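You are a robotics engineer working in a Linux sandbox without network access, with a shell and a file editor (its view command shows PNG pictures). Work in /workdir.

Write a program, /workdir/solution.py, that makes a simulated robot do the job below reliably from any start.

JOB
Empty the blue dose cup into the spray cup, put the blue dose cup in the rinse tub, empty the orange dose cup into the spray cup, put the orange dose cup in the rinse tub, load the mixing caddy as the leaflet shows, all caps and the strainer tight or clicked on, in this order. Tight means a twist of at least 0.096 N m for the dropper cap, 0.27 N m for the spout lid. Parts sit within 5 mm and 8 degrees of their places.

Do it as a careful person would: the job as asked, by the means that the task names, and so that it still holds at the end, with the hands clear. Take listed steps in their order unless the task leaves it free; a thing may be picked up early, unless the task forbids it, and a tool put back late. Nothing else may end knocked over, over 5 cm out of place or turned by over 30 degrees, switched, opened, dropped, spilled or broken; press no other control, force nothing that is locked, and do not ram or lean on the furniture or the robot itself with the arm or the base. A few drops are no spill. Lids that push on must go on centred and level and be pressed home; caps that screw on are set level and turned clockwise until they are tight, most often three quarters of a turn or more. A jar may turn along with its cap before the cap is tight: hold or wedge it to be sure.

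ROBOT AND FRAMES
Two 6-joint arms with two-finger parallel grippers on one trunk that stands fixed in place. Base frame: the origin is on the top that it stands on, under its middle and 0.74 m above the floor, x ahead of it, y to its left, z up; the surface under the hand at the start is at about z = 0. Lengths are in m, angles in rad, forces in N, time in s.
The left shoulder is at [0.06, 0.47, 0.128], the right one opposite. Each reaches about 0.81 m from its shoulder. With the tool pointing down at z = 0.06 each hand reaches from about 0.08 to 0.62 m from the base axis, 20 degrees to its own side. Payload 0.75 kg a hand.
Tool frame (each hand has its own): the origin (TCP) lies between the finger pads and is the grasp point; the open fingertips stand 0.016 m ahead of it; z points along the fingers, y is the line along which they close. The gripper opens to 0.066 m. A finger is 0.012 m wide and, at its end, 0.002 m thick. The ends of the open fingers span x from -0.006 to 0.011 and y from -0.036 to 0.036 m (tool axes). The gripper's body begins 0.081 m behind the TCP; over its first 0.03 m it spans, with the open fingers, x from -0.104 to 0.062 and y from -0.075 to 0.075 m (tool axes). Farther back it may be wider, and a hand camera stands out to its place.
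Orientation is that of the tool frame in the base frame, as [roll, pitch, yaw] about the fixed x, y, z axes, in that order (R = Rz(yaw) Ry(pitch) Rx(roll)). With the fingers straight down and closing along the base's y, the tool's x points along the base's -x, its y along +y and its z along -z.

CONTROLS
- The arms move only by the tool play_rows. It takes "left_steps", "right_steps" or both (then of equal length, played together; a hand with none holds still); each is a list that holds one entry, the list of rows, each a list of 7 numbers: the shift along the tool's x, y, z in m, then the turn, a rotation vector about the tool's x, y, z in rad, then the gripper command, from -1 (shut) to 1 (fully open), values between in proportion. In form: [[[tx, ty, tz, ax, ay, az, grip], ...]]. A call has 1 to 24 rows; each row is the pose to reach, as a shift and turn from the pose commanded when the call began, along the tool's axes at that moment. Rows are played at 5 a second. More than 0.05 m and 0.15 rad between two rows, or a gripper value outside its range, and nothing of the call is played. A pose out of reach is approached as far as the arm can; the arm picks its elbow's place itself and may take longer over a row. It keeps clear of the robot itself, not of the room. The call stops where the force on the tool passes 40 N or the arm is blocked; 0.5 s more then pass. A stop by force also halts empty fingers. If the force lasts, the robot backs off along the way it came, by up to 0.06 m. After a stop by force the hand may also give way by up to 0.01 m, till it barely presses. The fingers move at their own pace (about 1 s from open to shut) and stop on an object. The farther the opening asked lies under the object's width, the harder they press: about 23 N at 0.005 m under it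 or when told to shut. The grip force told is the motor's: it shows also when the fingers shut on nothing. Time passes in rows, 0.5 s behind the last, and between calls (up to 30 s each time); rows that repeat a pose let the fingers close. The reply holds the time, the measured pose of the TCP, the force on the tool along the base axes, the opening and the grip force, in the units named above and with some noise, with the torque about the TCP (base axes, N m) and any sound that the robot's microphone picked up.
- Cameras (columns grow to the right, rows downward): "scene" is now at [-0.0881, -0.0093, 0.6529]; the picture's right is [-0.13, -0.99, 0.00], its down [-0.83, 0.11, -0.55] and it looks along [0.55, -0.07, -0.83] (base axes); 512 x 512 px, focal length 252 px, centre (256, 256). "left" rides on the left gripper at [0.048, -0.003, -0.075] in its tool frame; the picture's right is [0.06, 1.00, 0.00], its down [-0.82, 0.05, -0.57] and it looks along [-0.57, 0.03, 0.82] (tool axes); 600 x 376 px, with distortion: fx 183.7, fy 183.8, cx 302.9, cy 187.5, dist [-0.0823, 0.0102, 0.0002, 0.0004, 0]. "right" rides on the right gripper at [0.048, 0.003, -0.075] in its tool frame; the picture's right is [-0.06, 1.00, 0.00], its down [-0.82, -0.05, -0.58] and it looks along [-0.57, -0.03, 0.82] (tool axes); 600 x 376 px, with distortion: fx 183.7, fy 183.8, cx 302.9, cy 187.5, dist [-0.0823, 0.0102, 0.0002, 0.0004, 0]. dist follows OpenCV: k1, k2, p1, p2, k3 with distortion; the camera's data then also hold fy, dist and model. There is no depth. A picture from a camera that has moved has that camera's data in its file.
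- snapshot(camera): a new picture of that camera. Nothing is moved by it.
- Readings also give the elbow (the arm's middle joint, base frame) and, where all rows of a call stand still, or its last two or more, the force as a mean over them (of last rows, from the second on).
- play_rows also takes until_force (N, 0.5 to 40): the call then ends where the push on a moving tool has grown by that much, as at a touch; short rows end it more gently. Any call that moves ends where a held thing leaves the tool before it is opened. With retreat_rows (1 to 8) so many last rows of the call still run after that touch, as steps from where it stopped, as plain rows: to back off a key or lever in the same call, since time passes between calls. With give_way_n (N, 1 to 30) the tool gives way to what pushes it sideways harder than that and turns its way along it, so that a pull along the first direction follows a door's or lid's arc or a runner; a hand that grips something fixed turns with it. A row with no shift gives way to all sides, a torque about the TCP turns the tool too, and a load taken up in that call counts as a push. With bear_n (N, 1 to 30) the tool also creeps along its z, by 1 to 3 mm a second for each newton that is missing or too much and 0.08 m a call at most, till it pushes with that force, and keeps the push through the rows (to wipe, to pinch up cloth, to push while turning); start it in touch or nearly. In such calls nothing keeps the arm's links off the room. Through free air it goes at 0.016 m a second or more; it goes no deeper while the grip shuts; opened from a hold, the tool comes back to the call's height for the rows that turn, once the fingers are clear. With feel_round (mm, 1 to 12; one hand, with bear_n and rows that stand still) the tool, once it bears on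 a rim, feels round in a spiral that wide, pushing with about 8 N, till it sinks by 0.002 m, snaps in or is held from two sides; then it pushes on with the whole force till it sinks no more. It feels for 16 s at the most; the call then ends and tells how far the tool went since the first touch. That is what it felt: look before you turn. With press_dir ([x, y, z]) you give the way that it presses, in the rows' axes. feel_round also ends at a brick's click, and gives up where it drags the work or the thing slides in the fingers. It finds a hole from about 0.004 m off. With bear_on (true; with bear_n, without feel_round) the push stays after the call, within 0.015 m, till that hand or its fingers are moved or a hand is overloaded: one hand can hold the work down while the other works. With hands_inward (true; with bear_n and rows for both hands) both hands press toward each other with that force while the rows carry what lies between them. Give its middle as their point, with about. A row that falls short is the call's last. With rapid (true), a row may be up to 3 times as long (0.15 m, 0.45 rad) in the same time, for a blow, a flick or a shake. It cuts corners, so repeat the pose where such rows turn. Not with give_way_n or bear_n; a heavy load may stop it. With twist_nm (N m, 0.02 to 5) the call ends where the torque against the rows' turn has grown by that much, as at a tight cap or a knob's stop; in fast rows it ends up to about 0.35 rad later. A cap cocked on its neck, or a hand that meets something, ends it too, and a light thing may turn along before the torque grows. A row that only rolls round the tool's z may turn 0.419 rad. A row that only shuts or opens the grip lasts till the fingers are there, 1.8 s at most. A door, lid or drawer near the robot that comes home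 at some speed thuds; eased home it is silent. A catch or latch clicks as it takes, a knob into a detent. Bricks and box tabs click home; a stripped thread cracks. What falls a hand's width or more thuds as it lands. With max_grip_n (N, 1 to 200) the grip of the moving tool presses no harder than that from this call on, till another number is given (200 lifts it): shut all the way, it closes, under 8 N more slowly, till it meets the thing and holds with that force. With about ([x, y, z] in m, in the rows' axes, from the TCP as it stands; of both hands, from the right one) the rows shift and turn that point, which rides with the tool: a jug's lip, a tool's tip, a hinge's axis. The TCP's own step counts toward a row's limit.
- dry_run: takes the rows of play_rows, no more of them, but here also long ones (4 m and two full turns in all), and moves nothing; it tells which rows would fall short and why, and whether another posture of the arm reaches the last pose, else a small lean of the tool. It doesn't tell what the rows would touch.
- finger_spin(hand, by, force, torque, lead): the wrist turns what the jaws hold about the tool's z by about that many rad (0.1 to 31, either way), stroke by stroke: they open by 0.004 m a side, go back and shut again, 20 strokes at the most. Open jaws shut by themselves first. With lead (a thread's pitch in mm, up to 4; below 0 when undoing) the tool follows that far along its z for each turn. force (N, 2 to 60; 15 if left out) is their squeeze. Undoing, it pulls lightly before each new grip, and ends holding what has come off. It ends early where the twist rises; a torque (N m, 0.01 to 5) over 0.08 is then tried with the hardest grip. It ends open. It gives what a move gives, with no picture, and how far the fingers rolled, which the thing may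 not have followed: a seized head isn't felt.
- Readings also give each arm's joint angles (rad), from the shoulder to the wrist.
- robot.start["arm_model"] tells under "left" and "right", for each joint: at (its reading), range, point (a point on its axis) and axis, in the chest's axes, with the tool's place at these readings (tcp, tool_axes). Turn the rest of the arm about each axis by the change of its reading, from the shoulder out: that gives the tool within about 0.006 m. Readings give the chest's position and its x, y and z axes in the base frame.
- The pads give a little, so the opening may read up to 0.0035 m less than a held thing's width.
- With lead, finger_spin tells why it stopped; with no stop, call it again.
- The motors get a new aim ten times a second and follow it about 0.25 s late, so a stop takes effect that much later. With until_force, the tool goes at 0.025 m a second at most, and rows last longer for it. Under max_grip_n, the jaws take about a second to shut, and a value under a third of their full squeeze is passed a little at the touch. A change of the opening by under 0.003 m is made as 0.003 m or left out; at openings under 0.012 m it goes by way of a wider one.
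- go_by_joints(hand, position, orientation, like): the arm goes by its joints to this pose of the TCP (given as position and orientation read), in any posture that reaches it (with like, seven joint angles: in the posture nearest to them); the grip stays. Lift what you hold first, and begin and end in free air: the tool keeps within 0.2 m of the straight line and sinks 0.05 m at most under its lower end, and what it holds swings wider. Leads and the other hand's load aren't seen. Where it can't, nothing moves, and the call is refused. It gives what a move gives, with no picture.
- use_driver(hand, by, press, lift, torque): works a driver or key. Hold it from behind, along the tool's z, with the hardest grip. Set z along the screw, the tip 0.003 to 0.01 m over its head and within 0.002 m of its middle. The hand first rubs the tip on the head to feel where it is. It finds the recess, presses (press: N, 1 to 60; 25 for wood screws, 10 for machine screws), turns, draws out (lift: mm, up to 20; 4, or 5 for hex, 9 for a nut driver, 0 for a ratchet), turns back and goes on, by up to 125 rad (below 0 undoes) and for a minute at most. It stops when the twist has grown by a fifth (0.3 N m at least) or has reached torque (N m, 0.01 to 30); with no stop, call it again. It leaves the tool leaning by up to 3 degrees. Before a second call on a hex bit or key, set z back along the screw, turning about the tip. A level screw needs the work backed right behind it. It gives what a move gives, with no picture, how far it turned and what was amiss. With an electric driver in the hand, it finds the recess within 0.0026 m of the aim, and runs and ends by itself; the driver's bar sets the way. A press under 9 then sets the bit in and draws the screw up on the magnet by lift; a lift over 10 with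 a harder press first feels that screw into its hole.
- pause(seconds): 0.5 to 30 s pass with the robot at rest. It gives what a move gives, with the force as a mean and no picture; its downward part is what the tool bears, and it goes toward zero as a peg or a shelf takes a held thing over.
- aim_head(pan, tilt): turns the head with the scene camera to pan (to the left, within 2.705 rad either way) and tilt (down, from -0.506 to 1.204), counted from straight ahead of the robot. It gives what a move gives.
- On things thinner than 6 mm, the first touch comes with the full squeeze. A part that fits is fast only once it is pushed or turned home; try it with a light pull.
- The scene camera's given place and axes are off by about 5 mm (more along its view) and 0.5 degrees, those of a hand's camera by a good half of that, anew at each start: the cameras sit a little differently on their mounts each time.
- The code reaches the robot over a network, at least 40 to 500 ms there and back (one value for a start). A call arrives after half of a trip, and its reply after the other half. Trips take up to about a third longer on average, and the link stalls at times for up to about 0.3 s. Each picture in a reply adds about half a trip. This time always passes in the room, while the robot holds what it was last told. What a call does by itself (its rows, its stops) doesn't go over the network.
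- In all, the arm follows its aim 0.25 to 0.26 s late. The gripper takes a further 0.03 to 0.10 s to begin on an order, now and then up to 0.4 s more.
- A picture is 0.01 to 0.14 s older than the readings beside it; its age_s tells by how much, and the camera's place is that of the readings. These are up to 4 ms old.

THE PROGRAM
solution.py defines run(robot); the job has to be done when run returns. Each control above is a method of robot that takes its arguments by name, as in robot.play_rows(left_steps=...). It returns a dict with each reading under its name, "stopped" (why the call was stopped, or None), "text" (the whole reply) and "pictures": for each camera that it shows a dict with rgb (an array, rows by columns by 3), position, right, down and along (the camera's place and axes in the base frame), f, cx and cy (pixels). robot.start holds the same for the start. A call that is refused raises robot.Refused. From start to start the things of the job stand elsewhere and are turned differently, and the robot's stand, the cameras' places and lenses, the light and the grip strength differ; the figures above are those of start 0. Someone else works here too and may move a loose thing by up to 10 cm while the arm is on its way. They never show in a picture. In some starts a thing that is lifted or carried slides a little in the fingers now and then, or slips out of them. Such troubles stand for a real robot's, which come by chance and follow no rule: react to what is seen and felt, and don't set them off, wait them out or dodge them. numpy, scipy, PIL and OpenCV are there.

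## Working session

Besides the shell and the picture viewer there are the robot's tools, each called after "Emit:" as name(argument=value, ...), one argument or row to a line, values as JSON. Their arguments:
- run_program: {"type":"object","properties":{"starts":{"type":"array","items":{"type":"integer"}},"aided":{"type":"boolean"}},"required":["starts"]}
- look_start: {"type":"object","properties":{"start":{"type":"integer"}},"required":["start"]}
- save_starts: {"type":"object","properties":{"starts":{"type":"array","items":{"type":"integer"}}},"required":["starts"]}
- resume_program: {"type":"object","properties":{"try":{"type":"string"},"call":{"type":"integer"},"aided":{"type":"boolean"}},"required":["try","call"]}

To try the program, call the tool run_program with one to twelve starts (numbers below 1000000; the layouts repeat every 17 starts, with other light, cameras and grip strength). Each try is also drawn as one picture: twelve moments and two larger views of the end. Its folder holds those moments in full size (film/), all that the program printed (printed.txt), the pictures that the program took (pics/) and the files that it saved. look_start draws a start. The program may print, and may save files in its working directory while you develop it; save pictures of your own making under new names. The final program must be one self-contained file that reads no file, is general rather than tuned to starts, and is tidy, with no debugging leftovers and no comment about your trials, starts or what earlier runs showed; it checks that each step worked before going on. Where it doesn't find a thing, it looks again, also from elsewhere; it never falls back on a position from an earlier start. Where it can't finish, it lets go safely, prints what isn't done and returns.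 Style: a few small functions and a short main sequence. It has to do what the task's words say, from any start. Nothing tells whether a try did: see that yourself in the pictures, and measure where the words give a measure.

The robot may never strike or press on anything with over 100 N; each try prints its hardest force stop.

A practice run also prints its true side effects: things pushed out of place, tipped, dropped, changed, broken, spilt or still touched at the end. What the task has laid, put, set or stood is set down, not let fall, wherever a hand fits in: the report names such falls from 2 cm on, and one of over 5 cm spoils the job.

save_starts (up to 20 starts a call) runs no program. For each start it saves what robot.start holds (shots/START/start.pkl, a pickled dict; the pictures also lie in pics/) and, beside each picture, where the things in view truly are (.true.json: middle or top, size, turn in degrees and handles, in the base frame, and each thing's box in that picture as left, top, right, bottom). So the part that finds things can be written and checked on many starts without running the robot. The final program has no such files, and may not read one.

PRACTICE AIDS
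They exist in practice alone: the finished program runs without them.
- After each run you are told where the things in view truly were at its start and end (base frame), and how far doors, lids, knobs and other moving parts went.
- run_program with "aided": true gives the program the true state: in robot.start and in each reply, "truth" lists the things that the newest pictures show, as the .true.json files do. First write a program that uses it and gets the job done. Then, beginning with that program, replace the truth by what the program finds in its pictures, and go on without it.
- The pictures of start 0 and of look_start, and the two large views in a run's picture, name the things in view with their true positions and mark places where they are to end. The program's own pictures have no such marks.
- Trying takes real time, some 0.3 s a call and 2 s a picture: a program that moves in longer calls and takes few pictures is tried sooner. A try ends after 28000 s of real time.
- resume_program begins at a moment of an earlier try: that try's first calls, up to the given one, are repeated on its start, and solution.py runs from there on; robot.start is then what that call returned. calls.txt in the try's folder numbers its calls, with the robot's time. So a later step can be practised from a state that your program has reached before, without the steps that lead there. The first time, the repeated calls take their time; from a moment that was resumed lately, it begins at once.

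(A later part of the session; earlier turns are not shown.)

```bash
cd /workdir; cat src/p4_world.py
```

```text
# ---------------------------------------------------------------- what is believed about robot and things

class Belief:
    """Mean and covariance of all unknown errors."""

    def __init__(self):
        self.mean, self.covariance = np.zeros(0), np.zeros((0, 0))

    def add(self, spreads):
        slot = np.arange(len(spreads)) + len(self.mean)
        self.mean, self.covariance = np.pad(self.mean, (0, len(slot))), np.pad(self.covariance, (0, len(slot)))
        self.loosen(slot, np.diag(np.square(spreads)))
        return slot

    def fade(self, slot, share):
        self.mean[slot] *= share
        self.covariance[slot] *= share
        self.covariance[:, slot] *= share

    def loosen(self, slot, covariance):
        self.covariance[np.ix_(slot, slot)] += covariance

    def saved(self):
        return self.mean.copy(), self.covariance.copy()

    def restore(self, saved):
        self.mean, self.covariance = saved[0].copy(), saved[1].copy()

    def twists(self, slot, pose_for):
        """How a pose that depends on a slot's errors moves with each error, in the base frame."""
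        poses = pose_for(self.mean[slot] + 1e-6 * np.eye(len(slot) + 1, len(slot)))
        twists = np.zeros((6, len(self.mean)))
        twists[:, slot] = adjoint(poses[-1]) @ gap(poses[-1], poses[:-1]).T / 1e-6
        return twists


def spread(across, height, tilt, yaw):
    return np.array([across, across, height, tilt, tilt, yaw])


MISSED_SHARE, FOUND_SHARE, LIKELY_SHARE, SURE_SHARE, WELL_FOUND_SHARE = 0.25, 0.4, 0.5, 0.72, 0.8
SLIDE_SPREAD, SLIDES = np.array([3 * MM, MM, 5 * MM, 1.5 * DEG, 8 * DEG, 1.5 * DEG]), np.arange(-6, 25, 3) * MM


class Head:
    """The scene camera."""

    def __init__(self, belief):
        self.belief, self.name, self.gain = belief, "scene", np.ones(3, np.float32)
        self.slot = belief.add(spread(5 * MM, 8 * MM, 0.5 * DEG, 0.5 * DEG))

    def setting(self, told_pose):
        return told_pose

    def camera_at(self, told_pose, errors=None):
        return told_pose @ nudge(self.belief.mean[self.slot] if errors is None else errors)

    def forget_posture(self):
        """The head stays as it is."""


class ArmModel:
    """Where an arm truly is at given joint readings."""

    BASE, OFFSETS, SAG, REST, MOUNT, JAWS = *(slice(i, i + 6) for i in range(0, 30, 6)), 30
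    REST_SPREAD = spread(0.5 * MM, 0.5 * MM, 0.002, 0.002)

    def __init__(self, belief, name, mount):
        self.belief, self.name, self.gain = belief, name, np.ones(3, np.float32)
        self.slot = belief.add(np.r_[spread(5 * MM, 4 * MM, 0.005, 0.005), [0.03] * 6, [0.008] * 6,
                                     self.REST_SPREAD, spread(3 * MM, 3 * MM, 0.006, 0.006), MM])
        self.told_shoulder, self.mount = shift(*SHOULDERS[name]), mount
        self.q, self.seen_at, self.width = np.zeros(6), np.zeros(6), OPENING

    def setting(self, told_pose):
        return joints_for(inverse(self.told_shoulder) @ told_pose @ inverse(self.mount))

    def links_at(self, q, errors=None):
        errors = self.belief.mean[self.slot] if errors is None else errors
        shoulder = self.told_shoulder @ nudge(errors[..., self.BASE])
        q = q + errors[..., self.OFFSETS] + errors[..., self.SAG] * gravity_loads(q)
        elbow, _, tool = link_poses(q)
        tool = displaced(shoulder @ tool, errors[..., self.REST]) @ shift(y=errors[..., self.JAWS])
        return shoulder @ turn(Z, q[..., 0]) @ turn(Y, q[..., 1]), shoulder @ elbow, tool

    def tool_at(self, q, errors=None):
        return self.links_at(q, errors)[2]

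    def camera_at(self, q, errors=None):
        errors = self.belief.mean[self.slot] if errors is None else errors
        return self.tool_at(q, errors) @ self.mount @ nudge(errors[..., self.MOUNT])

    def joints_to(self, tool):
        """The readings at which the tool truly has a pose."""
        errors = self.belief.mean[self.slot]
        tool = displaced(tool @ shift(y=-errors[self.JAWS]), -errors[self.REST])
        q = joints_for(inverse(self.told_shoulder @ nudge(errors[self.BASE])) @ tool) - errors[self.OFFSETS]
        return q - errors[self.SAG] * gravity_loads(q)

    @property
    def tool(self):
        return self.tool_at(self.q)

    def twists(self):
        return self.belief.twists(self.slot, lambda errors: self.tool_at(self.q, errors))

    def bodies(self, q=None, width=None):
        """Shapes and poses of fingers, hand and links."""
        upper_arm, forearm, tool = self.links_at(self.q if q is None else q)
        half = (self.width if width is None else width) / 2
        return ([(shape, tool @ shift(y=sign * half)) for sign, shape in FINGERS] + [(shape, tool) for shape in HAND_BLOCKS]
                + [(FOREARM_BLOCK, forearm), (UPPER_ARM_BLOCK, upper_arm)])

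    def forget_posture(self):
        """What the model left unexplained in one posture holds less in another."""
        share = np.exp(-0.03 - norm((self.q - self.seen_at)[:5]) / 0.7)
        self.belief.fade(self.slot[self.REST], share)
        self.belief.loosen(self.slot[self.REST], np.diag((1 - share ** 2) * self.REST_SPREAD ** 2))
        self.seen_at = self.q


class Thing:
    """A shape with its pose, kept in the frame of what carries it: the hand that holds it or the thing that it sits in."""

    def __init__(self, belief, name):
        self.belief, self.name = belief, name
        self.slot = belief.add(np.r_[np.zeros(6), 4 * MM])
        self.anchor, self.holder, self.base, self.known, self.doubted = np.eye(4), None, None, False, False
        self.goal, self.turned = None, 0.0

    @property
    def shape(self):
        return SHAPES[self.name]

    @property
    def frame(self):
        return self.holder.tool if self.holder else self.base.pose if self.base else np.eye(4)

    @property
    def local_pose(self):
        return self.anchor @ nudge(self.belief.mean[self.slot[:6]])

    @property
    def pose(self):
        return self.frame @ self.local_pose

    @property
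    def middle(self):
        return carry(self.pose, self.shape.middle[None])[0]

    def saved(self):
        return self.anchor, self.base, self.known, self.belief.saved()

    def restore(self, saved):
        self.anchor, self.base, self.known = saved[:3]
        self.belief.restore(saved[3])

    @property
    def rides(self):
        """Whether it sits on another part, and so on that part's axis."""
        return bool(self.base) and self.base.name not in FLATS

    def stack(self):
        """The thing and the parts that it sits on."""
        return [self] + (self.base.stack() if self.rides else [])

    def put(self, pose, spreads, holder=None, base=None):
        self.holder, self.base, self.known = holder, base, True
        self.anchor = inverse(self.frame) @ pose
        self.belief.fade(self.slot[:6], 0)
        self.loosen(spreads)

    def loosen(self, spreads):
        """Adds doubt along and about the room's axes, at the thing's middle; if held, the tool's axes, at the TCP."""
        steps = adjoint(inverse(self.pose) @ (self.frame if self.holder else shift(*self.middle))) * spreads
        steps[5] *= self.name in FLATS
        self.belief.loosen(self.slot[:6], steps @ steps.T)

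    def slide(self, drop):
        """Supposes that it has slid down between the fingers by about so much since it was gripped."""
        self.belief.mean[self.slot[:6]] = [*self.frame[Z, :3] * (-drop, 0, -drop) @ self.anchor[:3, :3], 0, 0, 0]
        self.loosen(SLIDE_SPREAD / 3)

    def jostle(self):
        """A thing that was touched may have shifted and tilted, and so may what it sits in."""
        self.loosen(spread(MM, 0, 0, 0.3 * DEG) if self.name in FLATS else
                    spread(0.1 * MM, 0.7 * MM, 0.1 * DEG, 0) if self.rides else spread(0.7 * MM, 0.5 * MM, 0.8 * DEG, 0))
        if self.base:
            self.base.jostle()

    def twists(self):
        """How its pose, and the level of a liquid in it, move with each error."""
        twists, carrier = np.zeros((7, len(self.belief.mean))), self.holder or self.base
        if carrier:
            twists[:6] = carrier.twists()[:6]
        twists[:6, self.slot[:6]], twists[6, self.slot[6]] = adjoint(self.pose), 1
        return twists

    def placed(self, outline):
        """Outline points in the base frame, with a liquid's surface level."""
        pose, points = self.pose, outline["point"].copy()
        rise = self.belief.mean[self.slot[6]] - points[:, :2] @ pose[2, :2] / max(pose[2, 2], 0.5)
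        points[:, 2] += outline["liquid"] * rise
        return carry(pose, points)


class World:
    """All things, and the ways to correct and find them in pictures."""

    def __init__(self, belief, arms):
        self.belief, self.arms, self.head = belief, arms, Head(belief)
        self.unseen_height, self.whim, self.random = 0.17, 0.0, np.random.default_rng(0)
        self.things = {name: Thing(belief, name) for name in (*FLATS, *PARTS)}

    def __getitem__(self, name):
        return self.things[name]

    def known(self, names=None):
        return [thing for name, thing in self.things.items() if thing.known and (names is None or name in names)]

    def load_of(self, arm):
        return next((thing for thing in self.known() if thing.holder is arm), None)

    def whims(self, *shape):
        """Random extra costs, so that what has failed is not tried again in just the same way."""
        return self.whim * self.random.random(shape)

    def bodies(self, without=()):
        return FIXTURES + [(thing.shape, thing.pose) for thing in self.known() if thing not in without]

    def obstacles(self, thing):
        """What stands in a thing's way on the table."""
        return [body for body in self.bodies([thing]) if body[0].height > 0.01]

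    def view(self, camera, picture):
        bodies = [body for arm in self.arms for body in arm.bodies()[:len(FINGERS) if arm is camera else None]]
        return View(camera, picture, bodies)

    def visible_outline(self, view, thing):
        pose = thing.pose
        outline = thing.shape.outline(carry(inverse(pose), view.eye[None])[0])
        pixels, inside = view.project(carry(pose, outline["point"]))
        spacing = np.clip(view.focal[0] * thing.shape.reach / norm(thing.middle - view.eye) / 15, 0.7, 3)
        outline = outline[inside][np.unique((pixels[inside] / spacing).round() @ (1, 2000), return_index=True)[1]]
        outline = outline[~hidden(view.eye, carry(pose, outline["point"]), [(thing.shape, pose)], -0.5 * MM)]
        return outline[~hidden(view.eye, thing.placed(outline), view.robot_bodies + self.bodies([thing]), 1.5 * MM)]

    def measure(self, view, thing, outline, camera_twists, zoom, blur):
        """Finds the edges near a thing's outline, and how they would move with its pose against the camera."""
        points, rotation = thing.placed(outline), thing.pose[:3, :3]
        pixels = view.project(points)[0]
        slopes = np.stack([view.project(points + 1e-5 * axis)[0] - pixels for axis in np.eye(3)], -1) / 1e-5
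        tangents, outward = ((slopes @ (outline[field] @ rotation.T)[..., None])[..., 0] for field in ("tangent", "outward"))
        normals = unit(tangents)[:, ::-1] * (1, -1)
        normals *= np.where((normals * outward).sum(-1, keepdims=True) < 0, -1, 1)
        pulls = (normals[:, None] @ slopes)[:, 0]
        rows = np.c_[pulls, np.cross(points, pulls), outline["liquid"] * (pulls @ rotation[:, 2])]
        twists = thing.twists() - np.pad(camera_twists, ((0, 1), (0, 0)))
        frame = np.pad(adjoint(shift(*thing.middle)), (0, 1))
        floor = frame @ np.diag(np.r_[spread(blur, blur, *[0.1 * MM / thing.shape.reach + 2 * blur] * 2), 0] ** 2) @ frame.T
        doubt = np.sqrt(np.abs(((rows @ (twists @ self.belief.covariance @ twists.T + floor)) * rows).sum(-1)))
        reach = np.maximum(np.minimum(1.5 + 2.5 * doubt, 28) * zoom, 2)
        return Sighting(rows, twists, floor, reach, *find_edges(view, outline, pixels, normals, reach))

    def rough_fit(self, view, things, slot):
        """The errors in a slot, drawn from the belief, that make things resemble a picture best."""
        random, covariance = np.random.default_rng(0), self.belief.covariance[np.ix_(slot, slot)]
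        twists = {thing: (thing.twists()[:6] - view.twists())[:, slot] for thing in things}
        leaders = np.zeros((30, len(slot)))
        for scatter in (1, 0.4, 0.2, 0.1):
            draws = leaders + scatter * random.multivariate_normal(0 * leaders[0], covariance, (22, len(leaders)), check_valid="ignore")
            draws = draws.reshape(-1, len(slot))
            ratings = sum(resemblance(view, thing.shape, nudge(draws @ twist.T) @ thing.pose) for thing, twist in twists.items())
            leaders = draws[np.argsort(-ratings)[np.arange(30) // 3]]
        return self.belief.mean[slot] + leaders[0]

    def correct(self, view, things, keep_robot=False, vague_slot=None):
        """Fits the belief to the outlines of things in a picture; gives for each the share that was found."""
        belief, prior, zoom, settled = self.belief, self.belief.mean.copy(), 1.0, 0
        view.refresh()
        if vague_slot is not None:
            belief.mean[vague_slot], zoom = self.rough_fit(view, things, vague_slot), 0.4
            view.refresh()
        camera_twists, blur = (0 * view.twists(), 1.2 * MM) if keep_robot else (view.twists(), 0.15 * MM)
        for round_number in range(12):
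            if round_number % 2 == 0:
                outlines = {thing: self.visible_outline(view, thing) for thing in things}
            sightings = {thing: self.measure(view, thing, outline, camera_twists, zoom, blur)
                         for thing, outline in outlines.items() if len(outline) >= 10}
            if not sightings:
                belief.mean = prior
                return {}
            start = belief.mean.copy()
            for sharpness in (0.4, 1, 1):
                parts = [sighting.evidence(belief.mean - start, start - prior, sharpness) for sighting in sightings.values()]
                information, pull = (sum(part) for part in zip(*parts))
                covariance = np.linalg.solve(np.eye(len(prior)) + belief.covariance @ information, belief.covariance)
                belief.mean = prior + covariance @ pull
            view.refresh()
            zoom *= 0.62
            settled += all(sighting.reach.max() <= 2 for sighting in sightings.values())
            if settled == 2:
                break
        belief.covariance = (covariance + covariance.T) / 2
        return {thing: sighting.found_share() for thing, sighting in sightings.items() if len(sighting.offsets) >= 16}

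    def follow_up(self, thing, view):
        """Tries whether a thing that a picture does not bear out well has shifted a little; gives the share found."""
        belief, before = self.belief, self.belief.saved()
        share = self.correct(view, [thing]).get(thing, 0)
        kept, needed = belief.saved() if share >= FOUND_SHARE else before, max(share + 0.12, 0.55)
        stack = thing.stack()
        guesses = [(None, None), (None, np.concatenate([part.slot[:6] for part in stack]))]
        for drop, vague_slot in guesses + [(drop, None) for drop in SLIDES if thing.holder]:
            belief.restore(before)
            if drop is None:
                self.unsettle(thing)
            else:
                thing.slide(drop)
            better = self.correct(view, stack, vague_slot=vague_slot).get(thing, 0)
            if better > needed:
                share, kept, needed = better, belief.saved(), better + 0.03
        belief.restore(kept)
        view.refresh()
        return share

    def unsettle(self, thing):
        """Adds as much doubt as a thing can have shifted; a cap moves mostly with its jar."""
        if thing.holder:
            thing.loosen(SLIDE_SPREAD)
        elif not thing.base:
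            thing.loosen(self.resting_spread(thing, 4 * MM))
        elif thing.rides:
            thing.loosen(spread(0.3 * MM, 2 * MM, 0.7 * DEG, 0))
            self.unsettle(thing.base)
        else:
            thing.loosen(spread(3 * MM, 2 * MM, 3 * DEG, 0))

    def floor_under(self, points, without=()):
        """Height of what a thing would stand on at these places."""
        floor = np.zeros(points.shape[:-1])
        for flat in self.known(FLOOR_HEIGHTS):
            if flat not in without:
                local = carry(inverse(flat.pose), points)[..., :2]
                floor = np.maximum(floor, FLOOR_HEIGHTS[flat.name] * (np.abs(local) < flat.shape.corners[0, 2, :2]).all(-1))
        return floor

    def resting(self, thing, spots, lying):
        """Poses of a thing that stands or lies with its middle over spots, given as x, y and heading."""
        poses = shift(spots[:, 0], spots[:, 1]) @ turn(Z, spots[:, 2])
        if thing.name in FLATS:
            return poses
        poses = poses @ turn(Y, lying * thing.shape.lying_tilt) @ shift(*-thing.shape.middle)
        poses[:, 2, 3] += self.floor_under(spots) + (thing.shape.lying_height if lying else thing.shape.height / 2)
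        return poses

    def rate(self, thing, poses, views):
        """How well the pictures that should show it agree with a thing at each pose."""
        shape, others = thing.shape, self.bodies([thing])
        middles = carry(poses, UP[None] * shape.height if thing.name in FLATS else shape.opaque.middle[None])[:, 0]
        total, weights = np.zeros(len(poses)), np.zeros(len(poses))
        for view in views:
            seen = np.nonzero(view.project(middles)[1])[0]
            if thing.name not in FLATS:
                seen = seen[~hidden(view.eye, middles[seen], view.robot_bodies + others, 0)]
            if len(seen):
                weight = np.clip(view.focal[0] * shape.reach / norm(middles[seen] - view.eye) / 12, 0, 1)
                total[seen] += weight * resemblance(view, shape, poses[seen])
                weights[seen] += weight
        return total / (weights + 0.05 * len(views))

    def likely_spots(self, thing, views, low, high, lying):
        """Places between two corners where the pictures show one of the thing's colours and nothing else stands."""
        shape = thing.shape.opaque
        step = np.clip(shape.reach / 5, 3 * MM, 7 * MM)
        spots = grid(np.arange(low[0], high[0], step), np.arange(low[1], high[1], step), [0])
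        middles = carry(self.resting(thing, spots, lying), shape.middle[None])[:, 0]
        hits, looks, colours = np.zeros((2, len(spots))), np.zeros(len(spots)), np.unique(shape.colours)[:, None]
        for view in views:
            shades, inside = view.shades_at(middles)
            hits += [colour_table()[shades, colours].max(0), colour_table(True)[shades, colours].max(0)] * inside[None]
            looks += inside
        chosen = (hits[0] > 0.25 * looks) | (hits[1] > 0.55 * looks) & (self.floor_under(spots) == 0)
        if thing.name not in FLATS:
            chosen[chosen] = clearance(middles[chosen], self.bodies([thing])) > 0.6 * min(shape.radius, shape.height / 2)
        return spots[chosen]

    def search(self, thing, views, low=TABLE_LOW, high=TABLE_HIGH, ruled_out=()):
        """For each way to rest, the pose between two corners that resembles the pictures most, with its rating; the best first."""
        random, finds = np.random.default_rng(0), []
        for lying, headings in WAYS_TO_REST.get(thing.name, STANDING_OR_LYING):
            spots = self.likely_spots(thing, views, low, high, lying)
            for place in ruled_out:
                spots = spots[norm(spots[:, :2] - place[:2]) > 0.035]
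            spots = (spots[:, None] + np.outer(headings, UP)).reshape(-1, 3)
            if not len(spots):
                continue
            spots = spots[random.permutation(len(spots))[:20000]]
            for scatter in (1, 0.6, 0.3, 0):
                poses = self.resting(thing, spots, lying)
                ratings = self.rate(thing, poses, views)
                leaders = spots[np.argsort(-ratings)[:int(3 + 27 * scatter)]]
                jitter = scatter * random.normal(size=(20, len(leaders), 3)) * (3 * MM, 3 * MM, 3 * MM / thing.shape.reach)
                spots = np.concatenate([leaders, (leaders + jitter).reshape(-1, 3)])
            finds.append((poses[ratings.argmax()], ratings.max() - 0.04 * lying))
        return sorted((find for find in finds if find[1] > (0.2 if ruled_out else 0.3)), key=lambda find: -find[1])

    def locate(self, things, views, low=TABLE_LOW, high=TABLE_HIGH):
        """Finds things anew; the clearest takes its place first, and those who wanted the same place search again."""
        finds = {thing: self.search(thing, views, low, high) for thing in things}
        while any(finds.values()):
            thing = max((thing for thing in finds if finds[thing]), key=lambda thing: finds[thing][0][1])
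            self.adopt(thing, finds.pop(thing)[0][0], views)
            for rival, found in finds.items():
                if found and clearance(carry(found[0][0], rival.shape.skin), [(thing.shape, thing.pose)]).min() < -2 * MM:
                    finds[rival] = self.search(rival, views, low, high)

    def reconsider(self, thing, views, place, reach, ruled_out=()):
        """Of a thing's believed pose, the seat that it was last brought to and resting poses near by, takes the one that fits best."""
        low, high = np.clip([place[:2] - reach, place[:2] + reach], TABLE_LOW, TABLE_HIGH)
        before, finds = thing.saved(), self.search(thing, views, low, high, ruled_out)
        choices = ([(thing.goal.pose, thing.goal.base)] if thing.goal else []) + [(pose, None) for pose, _ in finds]
        for pose, _ in finds:
            if tilt_of(pose) == 0 and self.at_edge(thing, pose):
                leans = shift(z=thing.shape.height / 2 + 4 * MM) @ turn(Z, np.arange(6) * 60 * DEG) @ turn(Y, 25 * DEG)
                choices += [(leaning, None) for leaning in pose @ leans @ shift(*-thing.shape.middle)]
        best, kept = thing.known and self.agreement(thing, views) + 0.04, before
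        for pose, base in choices:
            if best > 0.85:
                break
            self.adopt(thing, pose, views, base)
            agreement = self.agreement(thing, views, unseen=0)
            if agreement > max(best, 0.6 if base else 0):
                best, kept = agreement, thing.saved()
            thing.restore(before)
        thing.restore(kept)

    def adopt(self, thing, pose, views, base=None):
        """Takes a pose for a thing and fits it to the nearest pictures."""
        thing.put(pose, np.zeros(6), base=base)
        self.unsettle(thing)
        for view in nearest_views(thing, views):
            self.correct(view, [thing], keep_robot=True)

    def agreement(self, thing, views, unseen=FOUND_SHARE):
        """The share of a thing's outline that the nearest pictures show."""
        before, shares = self.belief.saved(), []
        for view in nearest_views(thing, views):
            thing.loosen(spread(MM, MM, 0, 0))
            shares += self.correct(view, [thing], keep_robot=True).values()
            self.belief.restore(before)
        return np.mean(shares) if shares else unseen

    def at_edge(self, thing, pose):
        """Whether a part could touch floors of different heights."""
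        return thing.name not in FLATS and np.ptp(self.floor_under(
            carry(pose, thing.shape.middle[None]) + circle(16) * (4 * MM + (thing.shape.reach if lies(pose) else thing.shape.radius))))

    def resting_spread(self, thing, across):
        """The doubt about a resting pose: little in height and tilt, unless it may lean on an edge."""
        shape, lying = thing.shape, lies(thing.pose)
        if thing.name in FLATS:
            return spread(across, 0.05 * MM, 0.0005, across / shape.reach)
        if self.at_edge(thing, thing.pose):
            return spread(across, 3 * MM, min(6 * MM / shape.reach, 15 * DEG), across / shape.reach)
        return spread(across, (0.2 + 0.8 * lying) * MM, (0.2 + 2 * lying) * DEG, across / shape.reach)


def nearest_views(thing, views):
    return sorted(views, key=lambda view: norm(view.eye - thing.middle))[:8][::-1]


@dataclass
class Sighting:
    """The edges found near one thing's outline in one picture."""
    rows: np.ndarray
    twists: np.ndarray
    floor: np.ndarray
    reach: np.ndarray
    offsets: np.ndarray
    sureness: np.ndarray

    def evidence(self, since_search, before_search, sharpness):
        """Information matrix and vector; edges far from the present fit count little."""
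        scale = self.reach / 4
        misfit = sharpness * (self.offsets - self.rows @ (self.twists @ since_search)) / scale
        weighted = self.rows.T * self.sureness / (1 + misfit ** 2) / scale ** 2
        information = weighted @ self.rows
        soften = np.linalg.inv(np.eye(7) + information @ self.floor)
        pull = weighted @ self.offsets + information @ self.twists @ before_search
        return self.twists.T @ soften @ information @ self.twists, self.twists.T @ soften @ pull

    def found_share(self):
        return np.mean((np.abs(self.offsets) < 1) & (self.sureness > 0.08))


def clearance(points, bodies):
    """Distance from points to the nearest of the bodies, up to 4 cm."""
    flat = points.reshape(-1, 3)
    distance = np.full(len(flat), 0.04)
    for shape, pose in bodies:
        near = np.nonzero(norm(flat - (pose[:3, :3] @ shape.middle + pose[:3, 3])) < shape.reach + 0.04)[0]
        distance[near] = np.minimum(distance[near], shape.distance(carry(inverse(pose), flat[near])))
    return distance.reshape(points.shape[:-1])
```

```bash
cd /workdir; cat src/p6_looking.py src/p9_job.py
```

```text
# ---------------------------------------------------------------- looking

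TOUR = ((0.33, 0.06, 0.28), (0.48, 0.25, 0.27), (0.33, 0.38, 0.25), (0.15, 0.2, 0.25),
        (0.2, 0.02, 0.25), (0.42, 0.05, 0.26), (0.33, 0.05, 0.3), (0.35, 0.25, 0.33))


class Cell:
    """The robot with what it believes."""

    def __init__(self, robot):
        belief = Belief()
        self.robot, self.arms = robot, [Arm(robot, belief, name) for name in SHOULDERS]
        self.world, self.view = World(belief, self.arms), None
        self.arms[0].partner, self.arms[1].partner = self.arms[::-1]

    def picture(self, camera):
        self.view = self.world.view(camera, self.robot.snapshot(camera=camera.name)["pictures"][camera.name])
        if camera in self.arms:
            camera.q = self.view.setting
        return self.view

    def look(self, camera, *focus, vague=False):
        """Takes a picture and corrects the belief with it; gives for each thing the share of its outline that was found."""
        world = self.world
        camera.forget_posture()
        view, before = self.picture(camera), world.belief.saved()
        shares = world.correct(view, world.known(), vague_slot=camera.slot if vague else None)
        shares.pop(world["leaflet"], None)
        strays = [thing for thing, share in shares.items() if share < (WELL_FOUND_SHARE if thing in focus or thing.holder else FOUND_SHARE)]
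        if strays and not vague:
            world.belief.restore(before)
            world.correct(view, [thing for thing in world.known() if thing not in strays])
            shares.update({thing: world.follow_up(thing, view) for thing in strays if thing in focus or not thing.rides})
        for thing, share in shares.items():
            thing.doubted = share < (0.6 if thing.doubted else MISSED_SHARE)
        return shares

    def aim(self, arm, target, distance, earlier=(), side=None):
        """Points a hand's camera at a place."""
        travel(self.world, arm, *islice(viewpoints(self.world, arm, np.asarray(target), distance, earlier, side), 0, 24, 3))

    def free_arms(self, near=0):
        """The arms that hold nothing, the one nearer to a place first."""
        return sorted((arm for arm in self.arms if not self.world.load_of(arm)), key=lambda arm: norm(arm.told_shoulder[:3, 3] - near))

    def rest(self, *arms):
        """Takes some free arms, or all, out of the way, the higher hand first."""
        for arm in 2 * sorted(arms or self.free_arms(), key=lambda arm: -arm.tool[2, 3]):
            if effort(arm.q, HOME) > 0.1:
                with suppress(Trouble):
                    travel(self.world, arm, HOME)

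    @contextmanager
    def wary_of(self, thing):
        """Keeps the hands above a thing that may be anywhere."""
        self.rest()
        self.world.unseen_height = thing.shape.height + 0.01
        try:
            yield
        finally:
            self.world.unseen_height = 0


def tour(cell, vague_looks=0):
    """Pictures of the whole table from the free hands."""
    views = []
    for arm in cell.free_arms():
        postures = []
        for x, y, distance in TOUR:
            with suppress(Trouble):
                cell.aim(arm, (x, y * np.sign(arm.told_shoulder[Y, 3]), 0), distance + cell.world.whims() / 30, postures)
                cell.look(arm, vague=len(postures) < vague_looks)
                postures.append(arm.q)
                views.append(cell.view)
        cell.rest(arm)
    return views


def look_round(cell, place, distance, count):
    """Pictures of a place from several sides, from the nearest free hand that can take them."""
    views = []
    for arm in cell.free_arms(place):
        with suppress(Trouble):
            while len(views) < count:
                if arm.partner in cell.free_arms():
                    cell.rest(arm.partner)
                cell.aim(arm, place, distance, [view.setting for view in views if view.camera is arm])
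                cell.look(arm)
                views.append(cell.view)
    return views


def find_furniture(cell):
    """Finds caddy, boards and tub in the scene picture: the cups' board is left of the caddy, the bottles' right of it."""
    world, view = cell.world, cell.picture(cell.world.head)
    for name in FLOOR_HEIGHTS:
        low, high = TABLE_LOW.copy(), TABLE_HIGH.copy()
        if name.endswith("board"):
            (low if name == "cup board" else high)[Y] = world["caddy"].middle[Y]
        for pose, _ in world.search(world[name], [view], low, high):
            world[name].put(pose, world.resting_spread(world[name], 8 * MM))
    world.correct(view, world.known())
    for flat in world.known():
        world.unsettle(flat)
    return view


def survey(cell):
    """Looks over the whole table with both hands, which also shows the errors of arms and cameras, and finds all things."""
    world = cell.world
    for arm in cell.arms:
        arm.follow([HOME])
    views = [find_furniture(cell), *tour(cell, vague_looks=3)]
    world.correct(views[0], world.known())
    for view in views:
        view.refresh()
    world.locate([world[name] for name in FLOOR_HEIGHTS if not world[name].known], views)
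    world.locate([world["leaflet"]], views, low=world["caddy"].middle[:2] + (0.08, -0.4))
    world.locate([world[name] for name in PARTS], views)
    world.unseen_height = 0
    for thing in sorted((world[name] for name in PARTS), key=lambda thing: (not thing.known, thing.middle[Y])):
        with suppress(Trouble):
            find(cell, thing)


def inspect(cell, thing):
    """Looks at a thing closely from two sides and decides anew how it rests; tells how surely it is there, more so if seated."""
    world = cell.world
    views = look_round(cell, thing.middle, 0.07 + 1.2 * thing.shape.reach, 2) or [cell.picture(world.head)]
    world.reconsider(thing, views, thing.middle, 0.025)
    thing.doubted = False
    return world.agreement(thing, views) + 0.33 * bool(thing.base)


def hollowness(view, end, radius):
    """How much darker than its rim the end of a cap is inside, on both sides of the line of sight."""
    face, arc = along(end[:3, 3], end[:3, 2], view.eye - end[:3, 3]), radius * circle(36)[6:13]
    return 1 - max(view.brightness(carry(face, 0.5 * side)) / (view.brightness(carry(face, 0.88 * side)) + 1) for side in (arc, -arc))


def find_open_end(cell, cap):
    """Looks at those ends of a loose cap that can be seen, and turns the belief over if its top is the hollow one."""
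    turned_over, evidence = shift(z=cap.shape.height) @ turn(X, np.pi), 0
    for end, sign in (turned_over, 1), (np.eye(4), -1):
        for arm in cell.free_arms(cap.middle):
            with suppress(Trouble):
                cell.aim(arm, (cap.pose @ end)[:3, 3], 0.08, side=-(cap.pose @ end)[:3, 2])
                cell.look(arm, cap)
                evidence += sign * (hollowness(cell.view, cap.pose @ end, cap.shape.radius) - 0.27)
                break
    if evidence > 0:
        cap.put(cap.pose @ turned_over, spread(MM, 0.5 * MM, DEG, DEG))


def hunt(cell, thing, place, reach, ruled_out, best):
    """Looks over an area and inspects the likeliest places there; gives the better of that find and the best so far."""
    world = cell.world
    views = [cell.picture(world.head), *(tour(cell) if reach == 1 else look_round(cell, place, 0.24, 4))]
    for _ in range(3):
        thing.known = False
        world.reconsider(thing, views, place, reach, ruled_out)
        if not thing.known:
            break
        ruled_out.append(thing.middle)
        best = max(best, (inspect(cell, thing), thing.saved()), key=lambda found: found[0])
        if best[0] > SURE_SHARE:
            break
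    thing.restore(best[1])
    return best


def find(cell, thing):
    """Makes sure where a thing is: looks where it was last seen, then round that place, then over the whole table."""
    place, ruled_out = thing.middle, []
    with cell.wary_of(thing) if thing.doubted else nullcontext():
        best = thing.known and inspect(cell, thing), thing.saved()
    for reach, enough in [(0.14, SURE_SHARE)] * thing.known + [(1, SURE_SHARE), (1, LIKELY_SHARE)]:
        if best[0] < enough:
            with cell.wary_of(thing):
                best = hunt(cell, thing, place, reach, ruled_out, best)
    if best[0] < LIKELY_SHARE and not thing.base:
        raise Trouble(f"the {thing.name} is nowhere to be seen")
    if thing.name in (*DROPPER_CAPS, "dust cap") and not thing.base:
        find_open_end(cell, thing)


# ---------------------------------------------------------------- the job

TRIES = 6


def height_over_floor(world, thing):
    skin = carry(thing.pose, thing.shape.skin)
    return (skin[:, Z] - world.floor_under(skin)).min()


def park(cell, thing):
    """Puts a held thing down by touch, on a free seat if it can get there."""
    world, arm = cell.world, thing.holder
    with suppress(Trouble):
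        seat = turned_seat(world, arm, thing, stopover(world, thing, 0)[0])
        travel(world, arm, arm.joints_to(tool_for(thing, seat, 0.025)))
    height = height_over_floor(world, thing) + 5 * MM
    with suppress(Trouble):
        lower(thing, Seat(None, shift(z=-height) @ thing.pose, height))
    with suppress(Trouble):
        let_go(cell, thing)
    thing.doubted = True
    with suppress(Trouble):
        find(cell, thing)


def recover(cell, keep_load):
    """Frees the hands from what they touch and takes them out of the way, with a load that they still have or after parking it."""
    world = cell.world
    for arm in sorted(cell.arms, key=lambda arm: -arm.tool[2, 3]):
        load = world.load_of(arm)
        if load and arm.width < 0.6 * arm.grip.width:
            load.put(shift(z=-height_over_floor(world, load)) @ load.pose, spread(4 * MM, 2 * MM, 3 * DEG, 0))
            load.doubted, load = True, None
        with suppress(Trouble):
            if load and keep_load:
                load.loosen(SLIDE_SPREAD)
                raised = arm.joints_to(shift(z=0.04) @ arm.tool)
                travel(world, arm, *(raised * (share, 1, 1, 1, 1, 1) for share in (0.4, 0.7, 1)))
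                cell.look(arm, load)
            elif not load and room(world, arm, arm.q) < 0.01:
                back_off(arm, max(arm.width + 0.014, arm.opening))
    cell.rest()
    for arm in cell.arms:
        if world.load_of(arm) and not keep_load:
            park(cell, world.load_of(arm))


def review(cell, needed):
    """Looks for the things that a step needs if they are in doubt, and for all others that pictures did not bear out."""
    for thing in list(cell.world.things.values()):
        if thing in needed and not thing.known or thing.doubted and not thing.holder:
            try:
                find(cell, thing)
            except Trouble:
                if thing in needed:
                    raise
    cell.rest()


def attempt(cell, action, *arguments):
    """Does a step; after a mishap it frees the hands, looks where the things are, and tries again."""
    things = [item.base if isinstance(item, Seat) else item for item in arguments]
    for failures in range(TRIES):
        cell.world.whim = max(failures - 1, 0)
        try:
            if failures:
                recover(cell, keep_load=failures % 3)
            review(cell, things)
            return action(cell, *arguments)
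        except (Trouble, cell.robot.Refused) as trouble:
            reason = trouble
            for thing in things:
                thing.doubted = True
    raise Trouble(reason)


def steps_of_job(world):
    """The steps in their order, each as its words, an action and the action's arguments."""
    cup, caddy, tub = world["spray cup"], world["caddy"], world["rinse tub"]
    seats = {name: Seat(caddy, shift(x, y, floor), caddy.shape.height - floor) for name, (x, y, _, floor) in HOLES.items()}
    seats.update({name: Seat(tub, shift(x, 0, FLOOR_HEIGHTS[tub.name])) for name, x in zip(DOSE_CUPS, (0.035, -0.035))})

    def placing(name, action=put):
        return f"{action.__name__} the {name} in the {seats[name].base.name}", action, world[name], seats[name]

    for name in DOSE_CUPS:
        yield f"empty the {name}", empty, world[name], cup, seats[name]
        yield placing(name)
    for jars in BOTTLES, [cup.name]:
        yield from map(placing, jars)
        for name in jars:
            yield f"screw the {THREADS[name].cap} on the {name}", close, world[name], world[THREADS[name].cap]
            yield placing(name, keep)
    spout = SHAPES["capped spray cup"].height
    yield "click the strainer in", click_on, world["strainer"], Seat(cup, shift(z=spout - 8.5 * MM), 8.5 * MM)
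    yield "click the dust cap on", click_on, world["dust cap"], Seat(cup, shift(z=spout - 9 * MM), 18 * MM)
    yield from (placing(name, keep) for name in seats)


def run(robot):
    cell = Cell(robot)
    steps = list(steps_of_job(cell.world))
    try:
        survey(cell)
        while steps:
            attempt(cell, *steps[0][1:])
            steps.pop(0)
    except (Trouble, robot.Refused) as trouble:
        with suppress(robot.Refused):
            recover(cell, keep_load=False)
        print(f"Giving up, as {trouble}. Not done: " + "; ".join(step[0] for step in steps))
    cell.rest()
```

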